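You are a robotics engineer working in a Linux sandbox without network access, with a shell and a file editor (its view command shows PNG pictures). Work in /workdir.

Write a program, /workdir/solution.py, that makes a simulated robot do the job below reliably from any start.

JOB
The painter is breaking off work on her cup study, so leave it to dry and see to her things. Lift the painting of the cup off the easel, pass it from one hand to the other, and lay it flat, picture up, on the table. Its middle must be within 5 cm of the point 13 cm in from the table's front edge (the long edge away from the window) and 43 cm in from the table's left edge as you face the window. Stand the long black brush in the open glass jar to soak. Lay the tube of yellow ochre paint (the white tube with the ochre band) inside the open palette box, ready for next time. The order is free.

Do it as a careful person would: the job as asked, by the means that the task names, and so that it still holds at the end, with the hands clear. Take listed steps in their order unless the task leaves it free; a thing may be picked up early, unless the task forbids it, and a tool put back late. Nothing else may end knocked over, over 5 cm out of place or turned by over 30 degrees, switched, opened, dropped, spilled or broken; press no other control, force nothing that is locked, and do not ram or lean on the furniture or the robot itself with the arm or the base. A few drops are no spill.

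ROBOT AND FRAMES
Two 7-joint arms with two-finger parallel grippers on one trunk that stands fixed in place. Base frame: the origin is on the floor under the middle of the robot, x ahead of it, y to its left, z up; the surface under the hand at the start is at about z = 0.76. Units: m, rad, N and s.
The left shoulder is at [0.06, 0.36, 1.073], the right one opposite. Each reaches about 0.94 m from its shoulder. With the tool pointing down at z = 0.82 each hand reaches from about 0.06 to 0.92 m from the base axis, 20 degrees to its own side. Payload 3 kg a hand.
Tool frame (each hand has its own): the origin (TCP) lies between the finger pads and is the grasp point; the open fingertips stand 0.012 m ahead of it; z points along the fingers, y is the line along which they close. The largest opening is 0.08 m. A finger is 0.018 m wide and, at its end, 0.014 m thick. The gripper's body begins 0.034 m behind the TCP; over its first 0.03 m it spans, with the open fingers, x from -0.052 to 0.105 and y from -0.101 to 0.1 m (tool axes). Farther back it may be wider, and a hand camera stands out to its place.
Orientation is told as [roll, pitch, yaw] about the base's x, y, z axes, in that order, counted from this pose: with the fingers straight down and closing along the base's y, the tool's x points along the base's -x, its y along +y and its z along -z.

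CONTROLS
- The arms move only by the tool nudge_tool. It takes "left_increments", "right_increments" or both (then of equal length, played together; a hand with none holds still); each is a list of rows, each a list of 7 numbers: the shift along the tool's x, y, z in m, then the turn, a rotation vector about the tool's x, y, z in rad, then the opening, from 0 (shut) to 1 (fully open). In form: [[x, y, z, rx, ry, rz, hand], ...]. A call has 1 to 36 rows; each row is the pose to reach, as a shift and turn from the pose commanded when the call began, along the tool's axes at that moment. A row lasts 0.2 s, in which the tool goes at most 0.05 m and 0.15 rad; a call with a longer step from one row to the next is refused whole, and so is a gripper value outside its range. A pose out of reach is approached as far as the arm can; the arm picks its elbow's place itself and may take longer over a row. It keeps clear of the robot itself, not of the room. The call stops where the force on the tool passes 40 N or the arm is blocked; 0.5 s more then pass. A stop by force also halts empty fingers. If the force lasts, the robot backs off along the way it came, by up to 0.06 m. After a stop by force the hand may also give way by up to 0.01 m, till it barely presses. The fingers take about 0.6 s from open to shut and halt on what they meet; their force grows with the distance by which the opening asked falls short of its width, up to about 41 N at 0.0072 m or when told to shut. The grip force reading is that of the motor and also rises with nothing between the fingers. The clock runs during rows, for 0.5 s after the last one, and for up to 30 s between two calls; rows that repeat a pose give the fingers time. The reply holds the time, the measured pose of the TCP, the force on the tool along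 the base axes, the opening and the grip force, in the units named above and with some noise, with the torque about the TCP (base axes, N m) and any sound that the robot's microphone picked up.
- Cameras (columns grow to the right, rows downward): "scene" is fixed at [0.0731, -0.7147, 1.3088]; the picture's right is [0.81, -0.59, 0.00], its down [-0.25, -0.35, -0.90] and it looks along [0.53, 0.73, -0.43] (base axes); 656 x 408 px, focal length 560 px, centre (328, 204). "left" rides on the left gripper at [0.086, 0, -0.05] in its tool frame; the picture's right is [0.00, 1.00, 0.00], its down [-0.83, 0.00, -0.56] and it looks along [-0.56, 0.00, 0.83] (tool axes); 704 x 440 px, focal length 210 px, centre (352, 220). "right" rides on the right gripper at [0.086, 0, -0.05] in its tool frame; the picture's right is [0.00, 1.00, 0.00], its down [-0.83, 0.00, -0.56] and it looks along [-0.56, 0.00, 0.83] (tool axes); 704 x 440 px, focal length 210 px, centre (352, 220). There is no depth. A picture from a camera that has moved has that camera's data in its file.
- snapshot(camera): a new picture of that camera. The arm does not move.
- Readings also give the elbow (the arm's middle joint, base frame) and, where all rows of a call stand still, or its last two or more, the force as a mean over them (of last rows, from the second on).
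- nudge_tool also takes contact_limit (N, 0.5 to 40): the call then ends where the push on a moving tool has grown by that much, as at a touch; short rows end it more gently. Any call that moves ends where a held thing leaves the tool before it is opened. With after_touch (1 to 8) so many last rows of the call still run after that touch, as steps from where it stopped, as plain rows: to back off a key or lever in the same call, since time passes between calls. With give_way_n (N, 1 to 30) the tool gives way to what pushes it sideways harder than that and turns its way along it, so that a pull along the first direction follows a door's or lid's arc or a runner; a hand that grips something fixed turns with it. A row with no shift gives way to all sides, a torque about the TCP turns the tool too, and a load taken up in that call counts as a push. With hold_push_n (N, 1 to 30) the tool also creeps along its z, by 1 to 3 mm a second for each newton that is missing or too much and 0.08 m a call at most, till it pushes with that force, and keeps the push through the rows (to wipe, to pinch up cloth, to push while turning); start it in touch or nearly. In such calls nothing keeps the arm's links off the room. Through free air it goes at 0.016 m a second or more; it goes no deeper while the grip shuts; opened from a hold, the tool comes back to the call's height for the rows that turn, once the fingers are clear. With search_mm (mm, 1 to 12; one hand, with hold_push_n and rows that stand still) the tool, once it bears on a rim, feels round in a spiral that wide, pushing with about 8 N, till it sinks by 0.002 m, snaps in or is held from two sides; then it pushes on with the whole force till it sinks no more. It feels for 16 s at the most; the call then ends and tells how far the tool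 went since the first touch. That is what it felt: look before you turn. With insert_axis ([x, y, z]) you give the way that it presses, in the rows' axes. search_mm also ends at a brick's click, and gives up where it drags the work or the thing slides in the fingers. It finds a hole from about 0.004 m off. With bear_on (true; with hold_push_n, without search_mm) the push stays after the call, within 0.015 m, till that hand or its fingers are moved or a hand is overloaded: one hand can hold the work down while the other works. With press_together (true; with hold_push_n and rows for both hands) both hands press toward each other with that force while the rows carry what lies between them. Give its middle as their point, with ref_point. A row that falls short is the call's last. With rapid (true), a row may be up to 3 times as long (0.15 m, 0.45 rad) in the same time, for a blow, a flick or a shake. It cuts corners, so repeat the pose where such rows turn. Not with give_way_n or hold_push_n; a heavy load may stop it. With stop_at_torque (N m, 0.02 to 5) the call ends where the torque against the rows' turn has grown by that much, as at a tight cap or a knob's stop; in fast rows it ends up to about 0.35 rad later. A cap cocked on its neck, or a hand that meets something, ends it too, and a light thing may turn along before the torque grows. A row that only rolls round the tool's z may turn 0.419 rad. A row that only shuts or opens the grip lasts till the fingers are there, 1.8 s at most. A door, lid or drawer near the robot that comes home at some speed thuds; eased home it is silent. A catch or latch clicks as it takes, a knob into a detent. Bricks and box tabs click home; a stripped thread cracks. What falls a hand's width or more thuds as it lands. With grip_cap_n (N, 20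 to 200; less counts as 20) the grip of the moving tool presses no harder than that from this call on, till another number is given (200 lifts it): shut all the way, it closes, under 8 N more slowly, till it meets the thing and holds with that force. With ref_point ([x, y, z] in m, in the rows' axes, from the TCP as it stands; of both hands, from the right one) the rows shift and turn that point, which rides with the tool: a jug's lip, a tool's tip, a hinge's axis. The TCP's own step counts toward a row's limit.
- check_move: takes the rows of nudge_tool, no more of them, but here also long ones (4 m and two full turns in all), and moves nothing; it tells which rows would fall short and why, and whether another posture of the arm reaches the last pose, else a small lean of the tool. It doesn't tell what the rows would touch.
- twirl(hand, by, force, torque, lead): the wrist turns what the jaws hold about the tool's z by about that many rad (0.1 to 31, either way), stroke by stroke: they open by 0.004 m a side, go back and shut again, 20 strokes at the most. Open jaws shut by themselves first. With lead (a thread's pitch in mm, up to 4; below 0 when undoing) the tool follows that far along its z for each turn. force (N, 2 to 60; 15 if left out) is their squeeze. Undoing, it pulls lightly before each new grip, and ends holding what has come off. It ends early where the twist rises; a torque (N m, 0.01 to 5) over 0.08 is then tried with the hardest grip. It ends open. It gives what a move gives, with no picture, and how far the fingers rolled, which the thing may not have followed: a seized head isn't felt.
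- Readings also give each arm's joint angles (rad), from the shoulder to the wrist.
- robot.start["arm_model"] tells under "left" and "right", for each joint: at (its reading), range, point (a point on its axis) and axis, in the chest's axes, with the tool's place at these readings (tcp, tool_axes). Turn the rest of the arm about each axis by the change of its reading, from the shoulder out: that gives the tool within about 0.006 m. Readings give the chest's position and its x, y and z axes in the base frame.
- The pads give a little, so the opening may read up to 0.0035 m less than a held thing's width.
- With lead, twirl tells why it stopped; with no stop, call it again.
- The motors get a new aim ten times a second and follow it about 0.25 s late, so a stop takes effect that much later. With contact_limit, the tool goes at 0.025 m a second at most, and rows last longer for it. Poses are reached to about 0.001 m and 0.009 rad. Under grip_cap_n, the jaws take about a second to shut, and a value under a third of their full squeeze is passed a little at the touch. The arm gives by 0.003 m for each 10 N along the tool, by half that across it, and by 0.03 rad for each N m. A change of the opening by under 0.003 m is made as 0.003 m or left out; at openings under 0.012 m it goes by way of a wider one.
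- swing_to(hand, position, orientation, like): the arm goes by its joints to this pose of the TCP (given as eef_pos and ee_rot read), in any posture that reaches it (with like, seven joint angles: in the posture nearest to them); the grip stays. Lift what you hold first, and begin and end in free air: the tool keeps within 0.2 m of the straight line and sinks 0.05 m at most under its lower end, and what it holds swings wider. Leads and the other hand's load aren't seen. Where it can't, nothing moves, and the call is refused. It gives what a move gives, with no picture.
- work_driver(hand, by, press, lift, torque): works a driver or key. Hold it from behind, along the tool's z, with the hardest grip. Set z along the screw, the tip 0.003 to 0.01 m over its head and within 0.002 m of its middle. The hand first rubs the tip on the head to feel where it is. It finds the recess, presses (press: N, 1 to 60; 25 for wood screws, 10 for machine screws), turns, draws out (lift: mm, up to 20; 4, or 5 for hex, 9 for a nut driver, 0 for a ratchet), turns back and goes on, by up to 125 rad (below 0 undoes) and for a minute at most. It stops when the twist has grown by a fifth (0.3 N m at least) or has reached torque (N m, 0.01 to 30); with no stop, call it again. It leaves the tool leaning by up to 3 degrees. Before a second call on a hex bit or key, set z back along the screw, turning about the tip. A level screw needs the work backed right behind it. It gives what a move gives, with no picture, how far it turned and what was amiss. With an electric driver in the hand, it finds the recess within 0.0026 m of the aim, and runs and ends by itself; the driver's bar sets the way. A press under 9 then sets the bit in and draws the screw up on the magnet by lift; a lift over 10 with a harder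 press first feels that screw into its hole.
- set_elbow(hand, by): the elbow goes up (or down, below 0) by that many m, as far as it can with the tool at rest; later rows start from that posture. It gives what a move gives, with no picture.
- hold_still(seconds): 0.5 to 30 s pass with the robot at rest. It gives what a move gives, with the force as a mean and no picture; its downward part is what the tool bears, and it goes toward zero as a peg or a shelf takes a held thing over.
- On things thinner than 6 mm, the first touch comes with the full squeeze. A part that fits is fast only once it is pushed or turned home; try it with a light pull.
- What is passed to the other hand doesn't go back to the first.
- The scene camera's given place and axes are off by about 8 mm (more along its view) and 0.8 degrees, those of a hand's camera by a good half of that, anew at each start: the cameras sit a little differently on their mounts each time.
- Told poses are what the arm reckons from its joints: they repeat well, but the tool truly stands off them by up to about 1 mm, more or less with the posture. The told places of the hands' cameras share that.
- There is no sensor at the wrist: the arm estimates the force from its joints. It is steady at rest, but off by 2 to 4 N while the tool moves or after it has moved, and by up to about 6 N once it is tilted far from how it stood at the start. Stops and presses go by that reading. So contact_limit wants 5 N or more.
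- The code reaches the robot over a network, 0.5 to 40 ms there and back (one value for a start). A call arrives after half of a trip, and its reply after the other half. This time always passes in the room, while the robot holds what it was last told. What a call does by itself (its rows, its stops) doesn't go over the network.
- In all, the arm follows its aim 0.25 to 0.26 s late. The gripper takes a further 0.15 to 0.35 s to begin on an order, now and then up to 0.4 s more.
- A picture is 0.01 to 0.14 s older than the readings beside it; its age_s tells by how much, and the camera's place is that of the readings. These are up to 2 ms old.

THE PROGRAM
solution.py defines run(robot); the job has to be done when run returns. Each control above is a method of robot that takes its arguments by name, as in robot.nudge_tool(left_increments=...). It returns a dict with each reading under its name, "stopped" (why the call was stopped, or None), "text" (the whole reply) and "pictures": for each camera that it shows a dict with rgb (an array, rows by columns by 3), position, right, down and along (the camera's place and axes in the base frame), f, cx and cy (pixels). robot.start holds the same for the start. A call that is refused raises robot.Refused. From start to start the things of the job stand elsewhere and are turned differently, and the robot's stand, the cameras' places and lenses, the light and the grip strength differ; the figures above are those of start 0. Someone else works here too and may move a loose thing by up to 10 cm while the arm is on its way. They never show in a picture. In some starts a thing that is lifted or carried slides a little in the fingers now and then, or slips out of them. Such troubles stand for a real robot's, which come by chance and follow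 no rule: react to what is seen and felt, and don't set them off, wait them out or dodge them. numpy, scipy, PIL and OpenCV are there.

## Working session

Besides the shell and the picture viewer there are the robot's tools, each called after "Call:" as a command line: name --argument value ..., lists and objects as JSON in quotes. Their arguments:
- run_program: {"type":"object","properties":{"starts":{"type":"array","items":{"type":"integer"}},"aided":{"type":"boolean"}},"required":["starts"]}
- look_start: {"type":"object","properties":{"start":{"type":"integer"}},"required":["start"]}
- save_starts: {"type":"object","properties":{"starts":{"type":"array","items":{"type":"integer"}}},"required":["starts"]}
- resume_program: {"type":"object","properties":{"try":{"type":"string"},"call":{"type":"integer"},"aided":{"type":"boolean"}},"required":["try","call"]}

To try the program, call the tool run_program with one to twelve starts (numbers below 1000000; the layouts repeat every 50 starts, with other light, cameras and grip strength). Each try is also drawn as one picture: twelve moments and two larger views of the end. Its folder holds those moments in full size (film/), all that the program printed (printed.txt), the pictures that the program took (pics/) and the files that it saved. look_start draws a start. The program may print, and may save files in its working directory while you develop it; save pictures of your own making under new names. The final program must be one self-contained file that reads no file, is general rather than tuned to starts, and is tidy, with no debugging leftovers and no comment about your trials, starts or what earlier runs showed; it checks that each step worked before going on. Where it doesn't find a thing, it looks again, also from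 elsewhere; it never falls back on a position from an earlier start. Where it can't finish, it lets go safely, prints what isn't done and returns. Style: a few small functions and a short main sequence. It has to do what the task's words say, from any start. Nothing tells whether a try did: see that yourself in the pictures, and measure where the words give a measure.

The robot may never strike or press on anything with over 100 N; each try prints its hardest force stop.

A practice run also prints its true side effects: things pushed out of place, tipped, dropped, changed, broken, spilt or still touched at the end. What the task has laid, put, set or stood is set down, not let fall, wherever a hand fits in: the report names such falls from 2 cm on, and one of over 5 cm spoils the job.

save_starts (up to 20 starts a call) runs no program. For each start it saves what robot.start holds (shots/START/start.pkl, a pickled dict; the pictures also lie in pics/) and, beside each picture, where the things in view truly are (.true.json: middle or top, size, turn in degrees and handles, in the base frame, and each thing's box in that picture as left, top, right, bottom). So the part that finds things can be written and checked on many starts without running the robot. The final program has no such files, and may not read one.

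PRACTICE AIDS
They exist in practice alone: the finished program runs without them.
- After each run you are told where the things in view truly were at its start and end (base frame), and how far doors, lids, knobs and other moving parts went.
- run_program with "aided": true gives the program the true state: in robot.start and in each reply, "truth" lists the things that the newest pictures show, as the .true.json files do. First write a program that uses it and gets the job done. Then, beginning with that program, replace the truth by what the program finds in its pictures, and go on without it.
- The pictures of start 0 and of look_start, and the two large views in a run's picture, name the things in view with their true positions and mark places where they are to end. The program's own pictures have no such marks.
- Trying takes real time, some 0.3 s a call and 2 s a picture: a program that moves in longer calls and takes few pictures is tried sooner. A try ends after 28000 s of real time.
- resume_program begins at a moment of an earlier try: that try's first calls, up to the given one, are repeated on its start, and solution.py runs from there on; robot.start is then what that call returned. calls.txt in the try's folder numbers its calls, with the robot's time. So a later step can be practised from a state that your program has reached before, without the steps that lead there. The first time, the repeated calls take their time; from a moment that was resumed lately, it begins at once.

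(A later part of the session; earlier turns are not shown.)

```bash
cd /workdir && ls && ls dev && wc -l dev/p1.py dev/p2.py dev/p3.py dev/harness.py && cat dev/build.sh && cat dev/p1.py
```

```text
dev
pics
runs
shots
solution.py
start0
view
a1.py
a2.py
a3.py
build.sh
cal.py
dump.py
env.py
fake.py
grid.py
harness.py
jarik.py
kin.py
lg.sh
mont.py
motion.py
p1.py
p2.py
p3.py
recs.py
scan.py
sight0.py
sight1.py
sol_a3.py
summ.py
summ2.py
tubeplan.py
util.py
  214 dev/p1.py
  189 dev/p2.py
  375 dev/p3.py
   60 dev/harness.py
  838 total
cd /workdir
if [ "$1" = final ]; then cat dev/p1.py dev/p2.py dev/p3.py > solution.py; else cat dev/p1.py dev/p2.py dev/p3.py dev/harness.py > solution.py; fi
python -c "import ast;ast.parse(open('solution.py').read())" && wc -l solution.py
"""Lays the cup painting out to dry, stands the black brush in the jar and puts the ochre tube in the palette box."""
import itertools
import warnings
from typing import NamedTuple

import cv2
import numpy as np
from scipy.optimize import least_squares
from scipy.spatial.transform import Rotation as Rot

warnings.filterwarnings("ignore", message="Gimbal lock")

X, Y, Z = LEVEL = np.eye(3)
DOWN = np.diag([-1.0, 1.0, -1.0])
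TABLE = 0.76
CAMERA = np.array([0.086, 0.0, -0.05])
SHOULDER = {"left": np.array([0.06, 0.36, 1.073]), "right": np.array([0.06, -0.36, 1.073])}
PARKED = {"left": np.array([0.42, 0.45, 1.10]), "right": np.array([0.36, -0.60, 1.10])}
ELBOW_UP = [0.0, -0.4, 0.0, 2.5, 0.0, 1.1, 0.0]


class Trouble(Exception):
    """A step did not work."""


# ---------------------------------------------------------------- geometry

class Pose(NamedTuple):
    p: np.ndarray
    R: np.ndarray = LEVEL

    def __matmul__(self, other):
        return Pose(self.p + self.R @ other.p, self.R @ other.R)

    def __add__(self, shift):
        return Pose(self.p + shift, self.R)

    def __sub__(self, shift):
        return Pose(self.p - shift, self.R)

    def inverse(self):
        return Pose(-self.R.T @ self.p, self.R.T)

    def back(self, distance):
        return Pose(self.p - self.R[:, 2] * distance, self.R)

    def off(self, other):
        """Distance between two poses, with a turn counted at a lever of 0.1 m."""
        return np.linalg.norm(self.p - other.p) + 0.1 * Rot.from_matrix(self.R.T @ other.R).magnitude()


def unit(v):
    return np.asarray(v, float) / np.linalg.norm(v)


def turn(axis, degrees):
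    return cv2.Rodrigues(unit(axis) * np.radians(degrees))[0]


def heading(v):
    return np.degrees(np.arctan2(v[1], v[0]))


def frame(z, y):
    """Tool axes with the fingers along z, closing as nearly as possible along y."""
    z = unit(z)
    y = unit(y - z * (y @ z))
    return np.c_[np.cross(y, z), y, z]


def between(a, b, step, turns=0):
    """Poses along the straight way from a to b, with so many whole turns of roll added."""
    D = a.R.T @ b.R
    roll = np.arctan2(D[1, 0] - D[0, 1], D[0, 0] + D[1, 1])
    lean = Rot.from_matrix(D @ Rot.from_rotvec(-roll * Z).as_matrix()).as_rotvec()
    roll += 2 * np.pi * turns
    n = np.ceil(max(np.linalg.norm(b.p - a.p) / step, np.hypot(roll, np.linalg.norm(lean)) / min(0.12, 5 * step), 1))
    return [Pose(a.p + (b.p - a.p) * s, a.R @ (Rot.from_rotvec(lean * s) * Rot.from_rotvec(roll * s * Z)).as_matrix())
            for s in np.arange(1, n + 1) / n]


# ---------------------------------------------------------------- arms

class Arm:
    def __init__(self, robot, name):
        self.robot, self.name = robot, name
        self.model = {key: np.array(value) for key, value in robot.start["arm_model"][name].items()}
        self.chest = np.array(robot.start["chest position"])
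        self.seat = np.zeros(6)
        self.asked_opening = 0.08
        self.taken_at = None
        self.read(robot.start)

    def read(self, reply):
        self.pose = Pose(np.array(reply[self.name + "_eef_pos"]),
                         Rot.from_euler("xyz", reply[self.name + "_ee_rot"]).as_matrix() @ DOWN)
        self.q = np.array(reply[self.name + "_joint angles"])
        self.opening = reply[self.name + "_opening"]
        return reply["stopped"]

    def holds(self):
        return self.asked_opening == 0 and self.opening > 0.0015

    def forward(self, q):
        """The tool's pose at these joint angles, and a point on each joint's axis and its direction."""
        link, points, axes = Pose(self.chest), [], []
        for point, axis, angle in zip(self.model["point"], self.model["axis"], q - self.model["at"]):
            points.append(link.p + link.R @ point)
            axes.append(link.R @ axis)
            spin = turn(axis, np.degrees(angle))
            link = link @ Pose(point - spin @ point, spin)
        return link @ Pose(self.model["tcp"], self.model["tool_axes"].T), np.array(points), np.array(axes)

    def posture(self, goal):
        """Joint angles at a pose with the elbow up, and the whole turns of roll that keep the last joint in range."""
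        q = self.q
        for aim in between(self.pose, goal, 0.04) + [goal] * 8:
            for _ in range(2):
                at, points, axes = self.forward(q)
                miss = np.r_[aim.p - at.p, 0.3 * cv2.Rodrigues(aim.R @ at.R.T)[0].ravel(), -0.03 * q[2]]
                J = np.r_[np.cross(axes, at.p - points).T, 0.3 * axes.T, 0.03 * np.eye(7)[2:3]]
                q = q + np.linalg.solve(J.T @ J + 2e-3 * np.eye(7), J.T @ miss)
        over = np.round((q[6] - self.model["range"][6].mean()) / (2 * np.pi))
        q[6] -= 2 * np.pi * over
        return q, -over * np.sign(axes[6] @ goal.R[:, 2])

    def slack(self, goal):
        """How far each joint is from its nearer limit at a pose."""
        q, (low, high) = self.posture(goal)[0], self.model["range"].T
        return np.minimum(q - low, high - q)

    def way(self, goal, step=0.04):
        return between(self.pose, goal, step, self.posture(goal)[1])

    def rows(self, poses):
        rows, last = [], np.zeros(3)
        for shift, spin in (self.pose.inverse() @ pose for pose in poses):
            spin = Rot.from_matrix(spin).as_rotvec()
            last = spin - 2 * np.pi * unit(spin) if spin @ last < -1 else spin
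            rows.append([*shift, *last, self.asked_opening / 0.08])
        return {self.name + "_increments": np.round(rows, 5).tolist()}

    def reaches(self, poses):
        thinned = poses[::-(len(poses) // 36 + 1)][::-1]
        return "would fall short" not in self.robot.check_move(**self.rows(thinned))["text"]

    def play(self, poses, **options):
        """Goes through the poses; tells whether it was stopped."""
        held = self.holds()
        for k in range(0, len(poses), 24):
            stopped = self.read(self.robot.nudge_tool(**self.rows(poses[k:k + 24]), **options))
            if held and (not self.holds() or "left the tool" in str(stopped)):
                raise Trouble(f"it slipped from the {self.name} hand")
            if stopped:
                return True
        return False

    def follow(self, poses):
        if self.play(poses) or self.pose.off(poses[-1]) > 0.012:
            raise Trouble(f"the {self.name} hand stopped short")

    def move(self, goal, step=0.035):
        self.follow(between(self.pose, goal, step))

    def feel(self, goal, step=0.005):
        """Moves slowly until it gets there or touches something; tells whether it touched."""
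        return self.play(between(self.pose, goal, step), contact_limit=8)

    def swing(self, goal, like):
        if self.read(self.robot.swing_to(hand=self.name, position=goal.p.tolist(), like=list(map(float, like)),
                                         orientation=Rot.from_matrix(goal.R @ DOWN).as_euler("xyz").tolist())):
            raise Trouble(f"the {self.name} arm was stopped")

    def travel(self, goal, step=0.04):
        """A long move through free air: straight where the arm can, else by its joints."""
        way = self.way(goal, step)
        if self.reaches(way):
            self.follow(way)
        else:
            self.swing(goal, self.posture(goal)[0])

    def park(self):
        home = Pose(PARKED[self.name], DOWN)
        if self.pose.off(home) > 0.01:
            inward = (SHOULDER[self.name] - self.pose.p) * [1, 1, 0]
            rise = max(1.06 - self.pose.p[2], 0)
            self.play(between(self.pose, self.pose + Z * rise + inward * 0.2 * rise, 0.035))
            self.swing(home, ELBOW_UP)

    def jaws(self, opening, **options):
        self.asked_opening = min(opening, 0.08)
        self.play([self.pose] * 3, **options)

    def grasp(self, thinnest, thickest, force=200):
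        self.jaws(0, grip_cap_n=force)
        if not thinnest < self.opening < thickest:
            self.jaws(self.opening + 0.02)
            raise Trouble(f"the {self.name} hand missed its grip")
        self.taken_at = self.pose

    def look(self):
        self.read(self.robot.hold_still(seconds=0.5))
        return View(self.robot.snapshot(camera=self.name)["pictures"][self.name], self.seat)

    def aim(self, eye, target, ahead=None):
        """Takes the camera to eye, with target in the part of the picture that the fingers leave free."""
        sight = unit(np.subtract(target, eye))
        across = unit(np.cross(sight, turn(Z, heading(sight) if ahead is None else ahead) @ -X))
        R = frame(turn(across, 15) @ sight, across)
        self.travel(Pose(eye - R @ CAMERA, R))

    def view(self, eye, target, ahead=None):
        self.aim(eye, target, ahead)
        return self.look()
```

```bash
cd /workdir && cat dev/p2.py
```

```text
# ---------------------------------------------------------------- cameras

class View:
    """A hand camera's picture; seat is how far the camera sits off its told place (shift, turn)."""

    def __init__(self, picture, seat):
        self.picture = picture
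        self.f, self.centre = float(picture["f"]), np.float32([picture["cx"], picture["cy"]])
        self.tone = np.log(picture["rgb"][:275].astype(np.float32) + 6)  # the fingers begin below these rows
        self.reseat(seat)

    def reseat(self, seat):
        told = np.c_[self.picture["right"], self.picture["down"], self.picture["along"]]
        self.eye = self.picture["position"] + told @ seat[:3]
        self.axes = told @ Rot.from_rotvec(seat[3:]).as_matrix()

    def pixels(self, points):
        d = (points - self.eye.astype(points.dtype)) @ self.axes.astype(points.dtype)
        return d[..., :2] * (self.f / np.maximum(d[..., 2:], 1e-3)) + self.centre

    def rays(self, pixels):
        return np.c_[(pixels - self.centre) / self.f, np.ones(len(pixels))] @ self.axes.T

    def sample(self, points):
        """Log colours at a table of points; NaN where they are out of view."""
        return cv2.remap(self.tone, np.float32(self.pixels(points) - 0.5), None, cv2.INTER_LINEAR,
                         borderValue=(np.nan,) * 3)


def keypoints(view, cell=0.0012):
    """Marks on the table as seen from above: their places, pixels and descriptors."""
    plan = np.stack(np.broadcast_arrays(np.arange(0.15, 1.1, cell)[:, None], np.arange(-0.7, 0.8, cell), TABLE + 0.01), -1)
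    grey = 16 * np.exp(view.sample(plan).mean(-1) / 2)
    near = np.uint8(np.isfinite(grey) & (np.linalg.norm(plan - view.eye, axis=-1) < 0.62))
    keys, descriptors = cv2.SIFT_create(contrastThreshold=0.015).detectAndCompute(
        np.uint8(np.nan_to_num(grey).clip(0, 255)), cv2.erode(near, np.ones((15, 15))))
    places = plan[0, 0] + cell * np.reshape([(key.pt[1], key.pt[0], 0) for key in keys], (-1, 3))
    return places, view.pixels(places), descriptors


def calibrate(groups):
    """The seats of the cameras, one for each group of views, at which the rays to the same marks meet."""
    marked = [(view, *keypoints(view)) for group in groups for view in group]
    shared, usual = [], np.repeat([0.005, 0.008], 3)
    for (a, at_a, px_a, keys_a), (b, at_b, px_b, keys_b) in itertools.combinations(marked, 2):
        if min(len(at_a), len(at_b)) > 1 and np.linalg.norm(a.eye - b.eye) > 0.05:
            same = [(m.queryIdx, m.trainIdx) for m, n in cv2.BFMatcher().knnMatch(keys_a, keys_b, k=2)
                    if m.distance < 0.8 * n.distance and np.linalg.norm(at_a[m.queryIdx] - at_b[m.trainIdx]) < 0.05]
            i, j = np.array(same, int).reshape(-1, 2).T
            shared.append((a, px_a[i], b, px_b[j]))

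    def gaps(x):
        for group, seat in zip(groups, x.reshape(-1, 6) * usual):
            for view in group:
                view.reseat(seat)
        skew = [(np.cross(a.rays(i), b.rays(j)), b.eye - a.eye) for a, i, b, j in shared]
        return np.concatenate([n @ base / np.linalg.norm(n, axis=1) / 0.001 for n, base in skew] + [x / 2])

    x = np.zeros(6 * len(groups))
    for loss in ("soft_l1", "cauchy"):
        x = least_squares(gaps, x, loss=loss).x
    gaps(x)
    return x.reshape(-1, 6) * usual


# ---------------------------------------------------------------- what the things look like
# A look is a list of point pairs in a thing's own frame, each with the contrast that is expected between them.

BRIGHT, WARM, YELLOW = np.ones(3) / 3, np.array([1, 0, -1]), np.array([0.5, 0.5, -1])


def pairs(a, b, colour=(0, 0, 0), change=0, weight=1):
    """Points a have more of a colour than points b, or differ from them; with a weight below 0 they are alike."""
    a, b = np.broadcast_arrays(*(np.stack(np.broadcast_arrays(*p), -1).reshape(-1, 3) for p in (a, b)))
    return np.c_[a, b, np.tile([*colour, change, weight / len(a)], (len(a), 1))]


def outline(length, width, z, gap, **contrast):
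    """Pairs across the four sides of a rectangle, from inside to outside."""
    s = np.linspace(-0.45, 0.45, 7)
    sides = [[(s * length, k * (width / 2 + g), z) for g in (-gap, gap)] for k in (1, -1)]
    ends = [[(k * (length / 2 + g), s * width, z) for g in (-gap, gap)] for k in (1, -1)]
    return np.vstack([pairs(*edge, **contrast) for edge in sides + ends])


def ring(a, b, n, x=0, y=0):
    t = np.linspace(0, 2 * np.pi, n, endpoint=False)
    return x + a * np.cos(t), y + b * np.sin(t), 0


def corner_look():
    """The table's front left corner: two long edges with plain table inside them."""
    y, x = np.linspace(-1.2, -0.05, 40), np.linspace(0.02, 0.25, 12)
    return np.vstack([pairs((g, y, 0), (-g, y, 0), change=1.5) for g in (0.004, 0.012)]
                     + [pairs((g, y, 0), (g + 0.015, y, 0), change=1.5, weight=-0.5) for g in (0.004, 0.02, 0.036)]
                     + [pairs((x, g, 0), (x, -g, 0), 2 * BRIGHT) for g in (0.004, 0.012)]
                     + [pairs((x, -g, 0), (x, -g - 0.03, 0), change=1.5, weight=-0.5) for g in (0.004, 0.034)])


def painting_look():
    """From the middle, x to the picture's right and z out of it: the outline, the dark coffee, the saucer's shadow."""
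    x, y = np.array([[-0.075, -0.05, -0.025], [-0.054, -0.061, -0.066]])
    return np.vstack([outline(0.24, 0.18, 0.002, gap, change=2) for gap in (0.002, 0.007)]
                     + [pairs(ring(0.046, 0.026, 10, 0.025, 0.038), ring(0.022, 0.008, 10, 0.025, 0.038), 2 * BRIGHT, weight=4)]
                     + [pairs((x, y + g, 0), (x, y, 0), 3 * BRIGHT) for g in (0.018, -0.018)])


def lying_brush_look():
    """From the tip, x along the handle: tan bristles, a bright ferrule and a long grey line on the brown table."""
    head, handle = np.linspace(0.004, 0.054, 6), np.linspace(0.07, 0.29, 14)
    return np.vstack([pairs((head, 0, 0), (head, g, 0), 2 * BRIGHT, weight=2) for g in (0.009, -0.009)]
                     + [pairs((handle, 0, 0), (handle, g, 0), -2 * WARM, change=2, weight=2) for g in (0.007, -0.007)]
                     + [pairs((handle, 0.007, 0), (handle, -0.007, 0), change=2, weight=-2),
                        pairs((0.003, 0, 0), ([-0.003, -0.01], 0, 0), 1.5 * BRIGHT),
                        pairs((0.052, 0, 0), ([0.063, 0.07], 0, 0), 1.5 * BRIGHT, weight=0.5),
                        pairs((0.008, 0, 0), ([0.03, 0.045], 0, 0), 4 * WARM, weight=0.5)])


def upright_brush_look():
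    """The same frame, seen along y: a dark line against the room."""
    head, handle = np.linspace(0.004, 0.05, 6), np.linspace(0.065, 0.2, 14)
    return np.vstack([pairs((handle, 0, g), (handle, 0, 0), 1.5 * BRIGHT, change=0.5, weight=2) for g in (0.008, -0.008)]
                     + [pairs((head, 0, g), (head, 0, 0), change=2, weight=0.5) for g in (0.007, -0.007)]
                     + [pairs((handle, 0, 0.008), (handle, 0, -0.008), change=2, weight=-1),
                        pairs(([0.045, 0.052], 0, 0), ([0.07, 0.063], 0, 0), BRIGHT)])


def jar_look():
    """The golden ring round the jar's neck."""
    gold, inside, outside = (ring(r, r, 32) for r in (0.0285, 0.022, 0.035))
    return np.vstack([pairs(gold, beside, BRIGHT + 6 * YELLOW) for beside in (inside, outside)]
                     + [pairs(inside, outside, change=2, weight=-0.3)])


def tube_look(on_table):
    """From the middle, x toward the cap: an ochre band on white and a dark cap; on the table also the white outline."""
    x, y = np.linspace(-0.042, 0.008, 4), np.array([-0.006, 0, 0.006])
    half, z = 0.0125 + (0.04 - x) * 0.055, 0.001 + x * 0.12
    rows = [pairs((0.022, y, 0.014), (white, y, 0.013), 1.5 * YELLOW, weight=2) for white in (0.007, 0.036, -0.02)]
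    if not on_table:
        return np.vstack(rows + [pairs((white, y, 0.01), (0.048, y * 0.6, 0.01), BRIGHT, weight=2) for white in (0.036, 0, -0.03)]
                         + [pairs((x[:3], 0, 0), (x[:3] + 0.012, g, 0.003), change=2, weight=-2) for g in (0.008, -0.008)])
    return np.vstack(rows + [pairs((x, k * (half - g), z), (x, k * (half + g), z), 0.8 * BRIGHT) for k in (1, -1) for g in (0.003, 0.008)]
                     + [pairs((0.022, y, 0.014), (0.022, g, 0.005), BRIGHT + YELLOW) for g in (0.024, -0.024)]
                     + [pairs((-0.046, y, -0.005), (-0.054, y, -0.005), 0.8 * BRIGHT),
                        pairs((0.036, y, 0.01), (0.048, y, 0.01), 0.8 * BRIGHT)])


def box_look():
    """From the middle of the white floor, y toward the row of paint blobs: the floor, the rim, the dark blobs."""
    x, y = np.array([[-0.137, -0.1, -0.136, -0.03], [0.061, 0.09, 0.011, 0.07]])
    return np.vstack([outline(0.315, 0.23, 0, gap, colour=BRIGHT - WARM, weight=0.5) for gap in (0.006, 0.02)]
                     + [outline(0.335, 0.25, 0.025, 0.002, colour=2 * BRIGHT, weight=1.5),
                        pairs((-x, -y, 0), (x, y, 0.003), BRIGHT, weight=2)])


def match(views, look, places, axes, least=1):
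    """How well a look agrees with the views at each pose, up to 1; least is the part of it that should be in view."""
    look, places, axes = map(np.float32, (look, places, axes))
    points, colour, change = np.r_[look[:, :3], look[:, 3:6]], look[:, 6:9], look[:, 9]
    weight, scores = look[:, 10] / look[:, 10].clip(0).sum(), []
    for k in range(0, len(places), 2000):
        placed = points @ axes[k:k + 2000].transpose(0, 2, 1) + places[k:k + 2000, None]
        d = np.subtract(*np.split(np.array([view.sample(placed) for view in views]), 2, axis=2))
        agree = np.tanh(np.einsum("vnpc,pc->vnp", d, colour) + change * np.sqrt(np.einsum("vnpc,vnpc->vnp", d, d)))
        seen = np.isfinite(agree).sum(0)
        scores.append(np.nansum(agree, 0) / seen.clip(1) @ weight / np.maximum((seen > 0) @ weight.clip(0), least))
    return np.concatenate(scores)


def find(views, look, guess, span, enough, tries=5000, least=1, about=np.zeros(3)):
    """The best pose of a look within a span of a guess (m and degrees, its own axes); None if it agrees too little."""
    span, random = np.r_[span[:3], np.radians(span[3:])], np.random.default_rng(0)

    def poses(x):
        spin = Rot.from_euler("xyz", x[:, 3:]).as_matrix()
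        return guess.p + (x[:, :3] + about - spin @ about) @ guess.R.T, guess.R @ spin

    x = (np.arange(tries)[:, None] * np.sqrt([2, 3, 5, 7, 11, 13]) % 1 * 2 - 1) * span
    score, step = match(views, look, *poses(x), least), np.minimum(span, [0.008] * 3 + [0.1] * 3)
    for keep in (300, 200, 120, 80, 50, 30, 20, 12, 8, 5, 3, 2, 1, 1, 1, 1):
        size = 3000 // max(keep, 5)
        noise = random.normal(size=(keep, size, 6)) * step * np.linspace(0, 1, size)[:, None] ** 2
        brood = (x[np.argsort(-score)[:keep], None] + noise).clip(-1.1 * span, 1.1 * span)
        scores = match(views, look, *poses(brood.reshape(-1, 6)), least).reshape(keep, size)
        x, score, step = brood[np.arange(keep), scores.argmax(1)], scores.max(1), step * 0.9
    return Pose(*(part[0] for part in poses(x))) if score[0] > enough else None
```

```bash
cd /workdir && cat dev/p3.py; cat dev/harness.py
```

```text
CORNER, PAINTING, JAR, BOX = corner_look(), painting_look(), jar_look(), box_look()
LYING_BRUSH, UPRIGHT_BRUSH, TUBE, BOXED_TUBE = lying_brush_look(), upright_brush_look(), tube_look(True), tube_look(False)


def search(arm, viewpoints, name, *what, **options):
    """Looks from one place after another until the last two pictures show the thing."""
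    views = []
    for eye, target, ahead in viewpoints:
        views.append(arm.view(eye, (*target, TABLE), ahead))
        found = len(views) > 1 and find(views[-2:], *what, **options)
        if found:
            return found
    raise Trouble(f"the {name} was not found")


def survey(left, right):
    """Calibrates the hand cameras on what lies on the table, and finds the table's front left corner."""
    middle = [((0.58, 0.04, 1.10), (0.58, -0.12), -70), ((0.38, -0.12, 1.10), (0.56, -0.14), 0), ((0.50, -0.20, 1.08), (0.55, -0.12), 50)]
    tours = {left: [((0.30, 0.45, 1.18), (0.40, 0.45), 0), ((0.58, 0.50, 1.18), (0.58, 0.40), -90), *middle],
             right: [((0.27, -0.25, 1.12), (0.36, -0.25), 0), *middle, ((0.62, -0.36, 1.10), (0.66, -0.24), 110)]}
    groups = []
    for arm, tour in tours.items():
        groups.append([arm.view(eye, (*target, TABLE), ahead) for eye, target, ahead in tour])
        arm.park()
    left.seat, right.seat = calibrate(groups)
    corner = CORNER, Pose(np.array([0.3, 0.7, TABLE])), [0.2, 0.25, 0, 0, 0, 10], 0.15, 20000
    again = [((0.25, 0.60, 1.20), (0.28, 0.60), 0), ((0.45, 0.50, 1.20), (0.40, 0.50), -90), ((0.30, 0.30, 1.20), (0.30, 0.40), 60)]
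    return find(groups[0][:2] + groups[1][:2], *corner) or search(left, again, "table's corner", *corner)


# ---------------------------------------------------------------- the painting

LEFT_EDGE = Pose(np.array([-0.098, 0.055, 0.001]), frame(X, Z))
RIGHT_EDGE = Pose(np.array([0.098, 0.0, 0.0]), frame(-X, Z))
HANDOVER = Pose(np.array([0.46, 0.08, 0.97]), turn(Z, -68))


def lift_painting(left, right):
    """The left hand takes the painting off the easel by its edge while the right one watches. Gives the hold on it."""
    viewpoints = [((0.45, -0.15, 1.14), (0.85, 0.1), 25), ((0.45, 0.10, 1.14), (0.88, 0.12), 0),
                  ((0.38, -0.05, 1.20), (0.75, 0.1), 10), ((0.55, -0.05, 1.18), (0.85, 0.15), 30)]
    standing = Pose(np.array([0.78, 0.12, 0.86]), turn(Z, -85) @ turn(X, 55))
    painting = search(right, viewpoints, "painting", PAINTING, standing, [0.2, 0.12, 0.17, 15, 20, 20], 0.7, 200000)
    span = [0.02, 0.02, 0.02, 8, 8, 8]
    painting = find([right.view(painting.p + painting.R @ [0.03, 0, 0.22] + Z * 0.1, painting.p)], PAINTING, painting, span, 0.7)
    if painting:
        left.travel((painting @ LEFT_EDGE).back(0.06) + Z * 0.13)
        left.jaws(0.044)
        left.move((painting @ LEFT_EDGE).back(0.06))
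        painting = find([right.look()], PAINTING, painting, span, 0.7)
    if not painting:
        raise Trouble("the painting is not where it was seen")
    left.move((painting @ LEFT_EDGE).back(0.03), 0.015)
    if left.feel(painting @ LEFT_EDGE):
        raise Trouble("the left hand met something at the easel")
    left.grasp(0.002, 0.007)
    hold = left.pose.inverse() @ painting
    left.move(left.pose + painting.R @ [0, 0.025, 0.01], 0.008)
    left.move(left.pose + Z * 0.06 - X * 0.02, 0.02)
    return hold


def held_painting(view, arm, hold, edge):
    """The painting as it is seen in a hand, where it may have slid or turned."""
    return find([view], PAINTING, arm.pose @ hold, [0.02, 0.02, 0.004, 3, 3, 35], 0.6, 20000, about=edge.p)


def pass_painting(left, right, hold):
    """Holds the painting out flat and takes it over with the right hand. Gives the new hold."""
    right.travel(Pose(np.array([0.45, -0.25, 1.15]), DOWN))
    left.travel(HANDOVER @ hold.inverse(), 0.025)
    for side in (0, 0.06, -0.06):
        view = right.view(HANDOVER.p + HANDOVER.R @ [0.15, side, 0.25], HANDOVER.p)
        painting = held_painting(view, left, hold, LEFT_EDGE)
        if painting:
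            break
    else:
        raise Trouble("the painting was not seen in the left hand")
    grip = painting @ RIGHT_EDGE
    right.travel(grip.back(0.09) + Z * 0.1)
    right.move(grip.back(0.06))
    right.move(grip, 0.015)
    right.grasp(0.002, 0.007)
    right.taken_at = None
    left.jaws(0.06)
    left.move(left.pose.back(0.07))
    left.move(Pose(left.pose.p + Z * 0.12 + Y * 0.05, turn(left.pose.R[:, 2], 40) @ left.pose.R))
    return right.pose.inverse() @ painting


def lay_painting(left, right, hold, goal):
    """Stands the painting on its far edge, grips it anew at the very rim, lowers it and lets it slide off a finger."""
    def leaning(tilt, gap):
        return goal @ Pose(np.array([-0.12, 0, gap]), turn(Y, -tilt)) @ Pose(X * 0.121)

    left.aim(goal.p + [0.03, 0.30, 0.36], goal.p + Z * 0.05)
    right.travel(leaning(60, 0.04) @ hold.inverse(), 0.025)
    hold = right.pose.inverse() @ (held_painting(left.look(), right, hold, RIGHT_EDGE) or right.pose @ hold)
    right.move(leaning(60, 0.02) @ hold.inverse(), 0.01)
    right.feel(leaning(60, -0.003) @ hold.inverse())
    painting = held_painting(left.look(), right, hold, RIGHT_EDGE) or right.pose @ hold
    rim = Pose(np.array([0.117, 0, 0]), RIGHT_EDGE.R)
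    right.jaws(0.012)
    right.move(painting @ rim, 0.005)
    right.grasp(0.002, 0.007)
    right.taken_at = None
    right.follow([leaning(tilt, 0.003) @ rim for tilt in np.linspace(60, 24, 13)])
    for opening in (0.03, 0.055, 0.08):
        right.jaws(opening)
    lower_finger = goal @ Pose(np.array([0.12, 0, 0.012]), turn(Y, -50) @ rim.R)
    right.play(between(right.pose, lower_finger @ Pose(np.array([0, 0.04, -0.012])), 0.006))
    right.move(right.pose + goal.R[:, 0] * 0.02, 0.005)
    right.move(right.pose + goal.R[:, 0] * 0.03 + Z * 0.15)


def dry_painting(left, right, corner):
    goal = corner @ Pose(np.array([0.13, -0.43, 0]), turn(Z, -90))
    hold = pass_painting(left, right, lift_painting(left, right))
    lay_painting(left, right, hold, goal)
    painting = find([left.look()], PAINTING, goal + Z * 0.002, [0.12, 0.12, 0, 0, 0, 45], 0.65, 30000)
    if not painting or np.linalg.norm(painting.p - goal.p) > 0.04:
        raise Trouble("the painting does not lie in its place")


# ---------------------------------------------------------------- the brush

BRUSH_GRIP = 0.215
BRUSH_HEIGHT, JAR_FLOOR, JAR_RING = TABLE + 0.005, TABLE + 0.004, TABLE + 0.077


def choose_brush_grip(arms, brush):
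    """The best grip that an arm reaches; a direct one is fit for standing the brush in the jar."""
    options = []
    for arm, along, side, tilt in itertools.product(arms, (BRUSH_GRIP, 0.15, 0.09, 0.045, 0.26), (1, -1), (0, 20, -20)):
        grip = brush @ Pose(np.array([along, 0, 0.0075 + abs(tilt) * 1e-4]), frame(-Z, side * Y) @ turn(Y, tilt))
        direct = (arm.name, along, tilt) == ("left", BRUSH_GRIP, 0)
        slack = min(arm.slack(grip) - [0, 0, 0, 0, 0, 0, 0])
        slack = min(slack, arm.posture(grip)[0][3] - 0.7)
        crowded = arm.name == "left" and np.linalg.norm((grip.back(0.15).p - SHOULDER["right"])[:2]) < 0.23
        if slack > (0.03 if direct else -0.12) and not crowded:
            options.append((2 * direct + min(slack, 0.4) - 2 * abs(along - 0.15) - abs(tilt) / 100, arm, grip, direct))
    for _, arm, grip, direct in sorted(options, key=lambda option: -option[0]):
        if arm.reaches(arm.way(grip + Z * 0.1) + between(grip + Z * 0.1, grip, 0.04)):
            return arm, grip, direct
    raise Trouble("no hand reaches the brush")


def pick_brush(left, right):
    """Picks the brush off the table. Gives the arm, its hold on the brush and whether the grip is a direct one."""
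    viewpoints = [((0.25, -0.25, 1.14), (0.32, -0.25), 0), ((0.38, -0.12, 1.14), (0.42, -0.14), 0),
                  ((0.45, -0.05, 1.12), (0.42, -0.2), -70), ((0.40, -0.40, 1.12), (0.40, -0.25), 80),
                  ((0.35, 0.10, 1.18), (0.45, 0.15), 30), ((0.45, 0.20, 1.18), (0.55, 0.35), 50)]
    table = Pose(np.array([0.42, -0.05, BRUSH_HEIGHT]))
    brush = search(right, viewpoints, "brush", LYING_BRUSH, table, [0.35, 0.65, 0, 0, 0, 180], 0.65, 500000)
    right.park()
    arm, grip, direct = choose_brush_grip((left, right), brush)
    hold = grip.inverse() @ brush
    arm.travel(grip + Z * 0.1)
    arm.jaws(0.035)
    brush = find([arm.look()], LYING_BRUSH, brush, [0.002, 0.015, 0, 0, 0, 4], 0.52, least=0.3, about=hold.inverse().p)
    if not brush:
        raise Trouble("the brush is not where it was seen")
    grip = brush @ hold.inverse()
    arm.move(grip + Z * 0.02)
    arm.feel(grip)
    arm.grasp(0.002, 0.013)
    hold = arm.pose.inverse() @ brush
    arm.move(arm.pose + Z * 0.04, 0.01)
    return arm, hold, direct


def lay_brush_within_reach(arm, hold, corner):
    """Lays the brush along the front of the table, where the left hand can take it as it needs."""
    middle = corner @ Pose(np.array([0.09, -0.76, BRUSH_HEIGHT - TABLE]))
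    places = [middle @ Pose(np.zeros(3), turn(Z, way)) @ Pose(X * -0.1525) @ hold.inverse() for way in (90, -90)]
    place = max(places, key=lambda pose: min(arm.slack(pose)))
    arm.travel(place + Z * 0.05, 0.025)
    arm.move(place + Z * 0.015, 0.015)
    arm.feel(place)
    arm.jaws(0.035)
    arm.park()


def stand_brush(left, right, hold, jar):
    """Lowers the brush into the jar, bristles first and leaning a little, while the right hand's camera watches."""
    ahead = turn(Z, heading(jar.p - SHOULDER["left"]) - 50) @ X
    across = np.cross(Z, ahead)

    def dipped(height, lean, aside=0):
        tip = np.r_[jar.p[:2], JAR_FLOOR + height] - ahead * aside
        return Pose(tip, turn(across, lean) @ np.c_[Z, across, -ahead])

    def see_jar(view):
        found = find([view], JAR, jar, [0.13, 0.13, 0, 0, 0, 0], 0.33, 20000)
        if not found:
            raise Trouble("the jar is not where it was seen")
        return found

    left.move(left.pose + Z * 0.2, 0.025)
    left.travel(Pose(np.array([0.5, 0.5, 1.16]), frame(-Z, turn(Z, -30) @ (dipped(0, 0) @ hold.inverse()).R[:, 1])), 0.03)
    empty = right.view(jar.p - turn(Z, 100) @ ahead * 0.22 + Z * 0.227, jar.p + Z * 0.057)
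    jar = see_jar(empty)
    left.travel(dipped(0.165, 12) @ hold.inverse(), 0.025)
    for _ in range(4):
        view = right.look()
        jar = see_jar(view)
        brush = find([view], UPRIGHT_BRUSH, left.pose @ hold, [0.05, 0, 0.006, 0, 35, 0], 0.68, 20000, about=hold.inverse().p)
        if not brush:
            raise Trouble("the brush was not seen in the hand")
        hold = left.pose.inverse() @ brush
        if np.linalg.norm(brush.p - dipped(0.125, 12).p) > 0.012:
            left.move(dipped(0.125, 12) @ hold.inverse(), 0.015)
            continue
        for stage in ((0.125, 12), (0.08, 12), (0.02, 18, 0.012), (-0.01, 18, 0.014)):
            if left.feel(dipped(*stage) @ hold.inverse(), 0.008):
                break
        if (left.pose @ hold).p[2] < JAR_FLOOR + 0.02 and see_jar(right.look()).off(jar) < 0.015:
            break
        left.move(dipped(0.14, 12) @ hold.inverse(), 0.01)
    else:
        raise Trouble("the brush did not go into the jar")
    left.jaws(0.03)
    left.move(left.pose.back(0.05), 0.015)
    left.move(left.pose - ahead * 0.05 + Z * 0.12)
    above_rim = UPRIGHT_BRUSH[UPRIGHT_BRUSH[:, 0] > 0.105]
    if not find([right.look()], above_rim, dipped(0, 25, 0.025), [0, 0.01, 0.015, 0, 12, 25], 0.6, least=0.7):
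        raise Trouble("the brush was not seen standing in the jar")


def soak_brush(left, right, corner):
    viewpoints = [((0.58, 0.50, 1.18), (0.60, 0.40), -90), ((0.50, 0.40, 1.16), (0.64, 0.40), 0),
                  ((0.62, 0.55, 1.15), (0.62, 0.52), -60), ((0.58, 0.25, 1.15), (0.62, 0.25), -20)]
    jar = search(left, viewpoints, "jar", JAR, Pose(np.array([0.62, 0.38, JAR_RING])), [0.3, 0.35, 0, 0, 0, 0], 0.33, 80000)
    left.park()
    for _ in range(3):
        arm, hold, direct = pick_brush(left, right)
        if direct:
            return stand_brush(left, right, hold, jar)
        lay_brush_within_reach(arm, hold, corner)
    raise Trouble("the left hand does not reach the brush")


# ---------------------------------------------------------------- the tube

def hand_points(opening):
    """Points on the fingers, the gripper's body and its camera, in the tool's frame."""
    fingers = [(x, side * (opening / 2 + y), z) for side in (1, -1) for x in (0.009, -0.009)
               for z, thickness in ((0.012, 0.014), (-0.008, 0.014), (-0.03, 0.026)) for y in (0, thickness)]
    body = [(x, y, -0.034) for y in np.linspace(-0.1, 0.1, 41) for x in (0.02, -0.02)]
    rest = [(x, y, z) for y in (-0.015, 0, 0.015)
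            for x, z in ((-0.04, -0.036), (-0.052, -0.036), (-0.052, -0.05), (0.09, -0.043), (0.072, -0.06), (0.1, -0.058), (0.108, -0.073))]
    return np.array(fingers + body + rest)


def box_clearance(points, box):
    local = (points - box.p) @ box.R
    outside = np.max(np.abs(local[:, :2]) - [0.1675, 0.125], axis=1)
    walls = np.maximum(np.abs(outside + 0.0025) - 0.0025, local[:, 2] - 0.025)
    return np.minimum(walls, np.maximum(outside, local[:, 2] - 0.015)).min()


def stretch(arm, pose):
    """The distance from the shoulder to the wrist."""
    wrist = pose.back(0.207).p - SHOULDER[arm.name]
    along = wrist @ pose.R[:, 2]
    return np.hypot(along, np.sqrt(wrist @ wrist - along ** 2) - 0.088)


def choose_tube_grip(arm, tube, box):
    """The squarest pinch at the tube's band that the arm reaches and that keeps the hand off the box."""
    options = []
    for skew, tilt, lean, side in itertools.product(range(-60, 61, 10), range(-40, 41, 5), range(-10, 11, 5), (1, -1)):
        R = tube.R @ turn(X, lean) @ turn(Z, skew) @ frame(-Z, side * Y) @ turn(Y, tilt)
        opening = 0.025 / np.cos(np.radians(skew)) + 0.018 * abs(np.tan(np.radians(skew))) + 0.012
        points = hand_points(opening) @ R.T
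        grip = Pose(tube.p + tube.R @ [0.022 - abs(skew) * 2e-4, 0, 0.004], R).back(0.007)
        grip += Z * max(TABLE + 0.0015 - grip.p[2] - points[:, 2].min(), 0)
        reach, clearance = stretch(arm, grip), box_clearance(points + grip.p, box)
        if opening < 0.08 and grip.p[2] < TABLE + 0.022 and reach < 0.716 and R[2, 0] > -0.27 and clearance > -0.003:
            cost = abs(skew) / 60 + abs(tilt) / 80 + abs(lean) / 30 + max(0.006 - clearance, 0) * 400 + max(reach - 0.708, 0) * 60
            options.append((cost, grip, opening))
    for _, grip, opening in sorted(options, key=lambda option: option[0])[:60]:
        hover = grip.back(0.02) + Z * 0.06
        if arm.slack(grip)[6] > 0.15 and arm.reaches(arm.way(hover) + between(hover, grip, 0.03)):
            return grip, opening
    raise Trouble("no grip on the tube is within reach")


def pick_tube(arm, tube, box):
    """Pinches the tube from the sides and lifts it. Gives the hold on it."""
    grip, opening = choose_tube_grip(arm, tube, box)
    arm.travel(grip.back(0.02) + Z * 0.06)
    arm.jaws(opening)
    seen = find([arm.look()], TUBE, tube, [0.012, 0.012, 0, 0, 0, 10], 0.7, least=0.6)
    if not seen:
        raise Trouble("the tube is not where it was seen")
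    grip += (seen.p - tube.p) / 2
    arm.move(grip + Z * 0.02, 0.015)
    arm.feel(grip)
    arm.grasp(0.012, 0.04, force=20)
    hold = arm.pose.inverse() @ tube
    arm.move(arm.pose + Z * 0.06, 0.012)
    return hold


def stow_tube(left, right, corner):
    viewpoints = [((0.38, -0.25, 1.12), (0.60, -0.25), 0), ((0.55, -0.22, 1.12), (0.70, -0.25), 0),
                  ((0.58, 0.04, 1.10), (0.62, -0.15), -70), ((0.60, -0.36, 1.10), (0.68, -0.24), 60)]
    box = search(right, viewpoints, "palette box", BOX, Pose(np.array([0.6, -0.25, TABLE + 0.01])), [0.3, 0.3, 0, 0, 0, 180], 0.45, 60000)
    tube = search(right, viewpoints[1::-1] + viewpoints[2:], "tube", TUBE, Pose(np.array([0.7, -0.25, TABLE + 0.007])), [0.35, 0.3, 0, 0, 0, 180], 0.65, 300000)
    view = right.view(tube.p + [-0.13, 0, 0.25], tube.p)
    tube = find([view], TUBE, tube, [0.12, 0.12, 0, 0, 0, 180], 0.7, 60000)
    if not tube:
        raise Trouble("the tube is not where it was seen")
    left.aim(box.p + [-0.05, 0.33, 0.32], box.p)
    hold = pick_tube(right, tube, box)
    for _ in range(3):
        spot = Pose((box @ Pose(np.array([0.025, -0.035, 0.006]))).p, tube.R)
        right.move(spot @ hold.inverse() + Z * 0.05, 0.025)
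        seen = find([left.look()], BOX, box, [0.12, 0.12, 0, 0, 0, 35], 0.4, 20000) or box
        box, moved = seen, seen.off(box) > 0.015
        if not moved:
            break
    right.move(spot @ hold.inverse() + Z * 0.02, 0.015)
    right.feel(spot @ hold.inverse())
    right.jaws(right.opening + 0.02)
    right.move(right.pose + Z * 0.15)
    if not find([right.view(box.p + [-0.05, 0, 0.3], box.p)], BOXED_TUBE, spot, [0.04, 0.04, 0, 0, 0, 45], 0.5):
        raise Trouble("the tube was not seen in the box")


# ---------------------------------------------------------------- the job

def let_go(arm):
    """Puts back or sets down what a hand holds, and draws the hand away."""
    if arm.holds():
        if arm.taken_at and arm.pose.off(arm.taken_at) > 0.1:
            arm.travel(arm.taken_at + Z * 0.08, 0.025)
        arm.feel(arm.taken_at or arm.pose + Z * (TABLE - arm.pose.p[2]))
    if arm.pose.p[2] < 1.0:
        arm.jaws(arm.opening + 0.015)
        arm.play(between(arm.pose, arm.pose.back(0.06), 0.015))
    arm.park()
    arm.jaws(0.08)


def attempt(task, step, arms, *arguments):
    """Tries a step up to three times, clearing the hands after each try."""
    failures = Trouble, arms[0].robot.Refused
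    for _ in range(3):
        try:
            result, why = step(*arms, *arguments), None
        except failures as trouble:
            result, why = None, trouble
        for arm in sorted(arms, key=Arm.holds):
            try:
                let_go(arm)
            except failures as trouble:
                print(f"The {arm.name} hand could not be cleared: {trouble}")
        if not why:
            return result
    print(f"Not done: {task} ({why})")


def run(robot):
    arms = Arm(robot, "left"), Arm(robot, "right")
    for arm in arms:
        arm.park()
    corner = attempt("the whole job", survey, arms)
    if corner:
        attempt("laying the painting on the table", dry_painting, arms, corner)
        attempt("standing the brush in the jar", soak_brush, arms, corner)
        attempt("laying the tube in the palette box", stow_tube, arms, corner)


# ======== dev harness
import pickle, sys, time
np.set_printoptions(precision=3, suppress=True, linewidth=190)
LOG = open('log.txt', 'w'); PICS = []; FINDS = []; NOW = [0]; TR = {}
def log(*a): print('%6.1f' % NOW[0], *a, file=LOG, flush=True)
def who():
    f = sys._getframe(2)
    while f.f_code.co_name in ('search', 'held_painting', 'see_jar', 'play', 'follow', 'move', 'feel', 'travel', 'jaws', 'swing', 'aim', 'view', 'look', '_read', 'wrapped', '<lambda>'): f = f.f_back
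    return '%s:%d' % (f.f_code.co_name, f.f_lineno)
def ypr(R): return np.round(Rot.from_matrix(R).as_euler('xyz', degrees=True), 1)
_read0 = Arm.read
def _read(self, reply):
    s = _read0(self, reply); NOW[0] = reply['time_s']
    TR.update({t['name']: t for t in reply.get('truth', [])})
    if s: log('  STOP', self.name, who(), s[:70], self.pose.p, 'o', self.opening)
    for line in reply['text'].split('\n'):
        if 'sound' in line.lower(): log('  !', who(), line[:150])
    return s
Arm.read = _read
_look0 = Arm.look
def wrapped(self):
    v = _look0(self); v.n = len(PICS); PICS.append(dict(cam=self.name, pic=v.picture, who=who(), pose=tuple(self.pose), q=self.q)); return v
Arm.look = wrapped
_find0 = find
def find(views, look, guess, span, enough, tries=5000, least=1, about=np.zeros(3)):
    r = _find0(views, look, guess, span, -9, tries, least, about); s = match(views, look, r.p[None], r.R[None], least)[0]
    name = next((k for k, v in globals().items() if v is look), 'part')
    FINDS.append(dict(name=name, views=[v.n for v in views], guess=tuple(guess), span=span, enough=enough, tries=tries, least=least, about=about, found=tuple(r), score=s, who=who()))
    log('find', name, who(), [v.n for v in views], '%.2f' % s, 'ok' if s > enough else 'NO', r.p, ypr(r.R), 'off %.3f' % r.off(guess))
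    return r if s > enough else None
def _note(name):
    f0 = getattr(Arm, name)
    def wrapped(self, *a, **k):
        r = f0(self, *a, **k)
        if name != 'reaches' or not r: log(' ', name, self.name[0], who(), r, self.pose.p, 'o', self.opening, 'q', self.q.round(2))
        return r
    setattr(Arm, name, wrapped)
for _n in ('grasp', 'feel', 'reaches'): _note(_n)
_swing0 = Arm.swing
def _swing(self, goal, like):
    if like is not ELBOW_UP: log('  SWING', self.name, who(), goal.p)
    return _swing0(self, goal, like)
Arm.swing = _swing
_attempt0 = attempt
def attempt(task, step, arms, *a):
    def wrapped(*b):
        log('==', step.__name__)
        try: return step(*b)
        except Exception as e:
            log('TROUBLE', e); print('T', step.__name__, e); raise
    return _attempt0(task, wrapped, arms, *a)
_cal0 = calibrate; SEATS = {}
def calibrate(g):
    s = _cal0(g); SEATS.update(left=s[0], right=s[1]); log('seats', s.ravel() * 1000); return s
_run0 = run
def run(robot):
    try: _run0(robot)
    finally: pickle.dump(dict(pics=PICS, finds=FINDS, seats=SEATS), open('dump.pkl', 'wb'))
```

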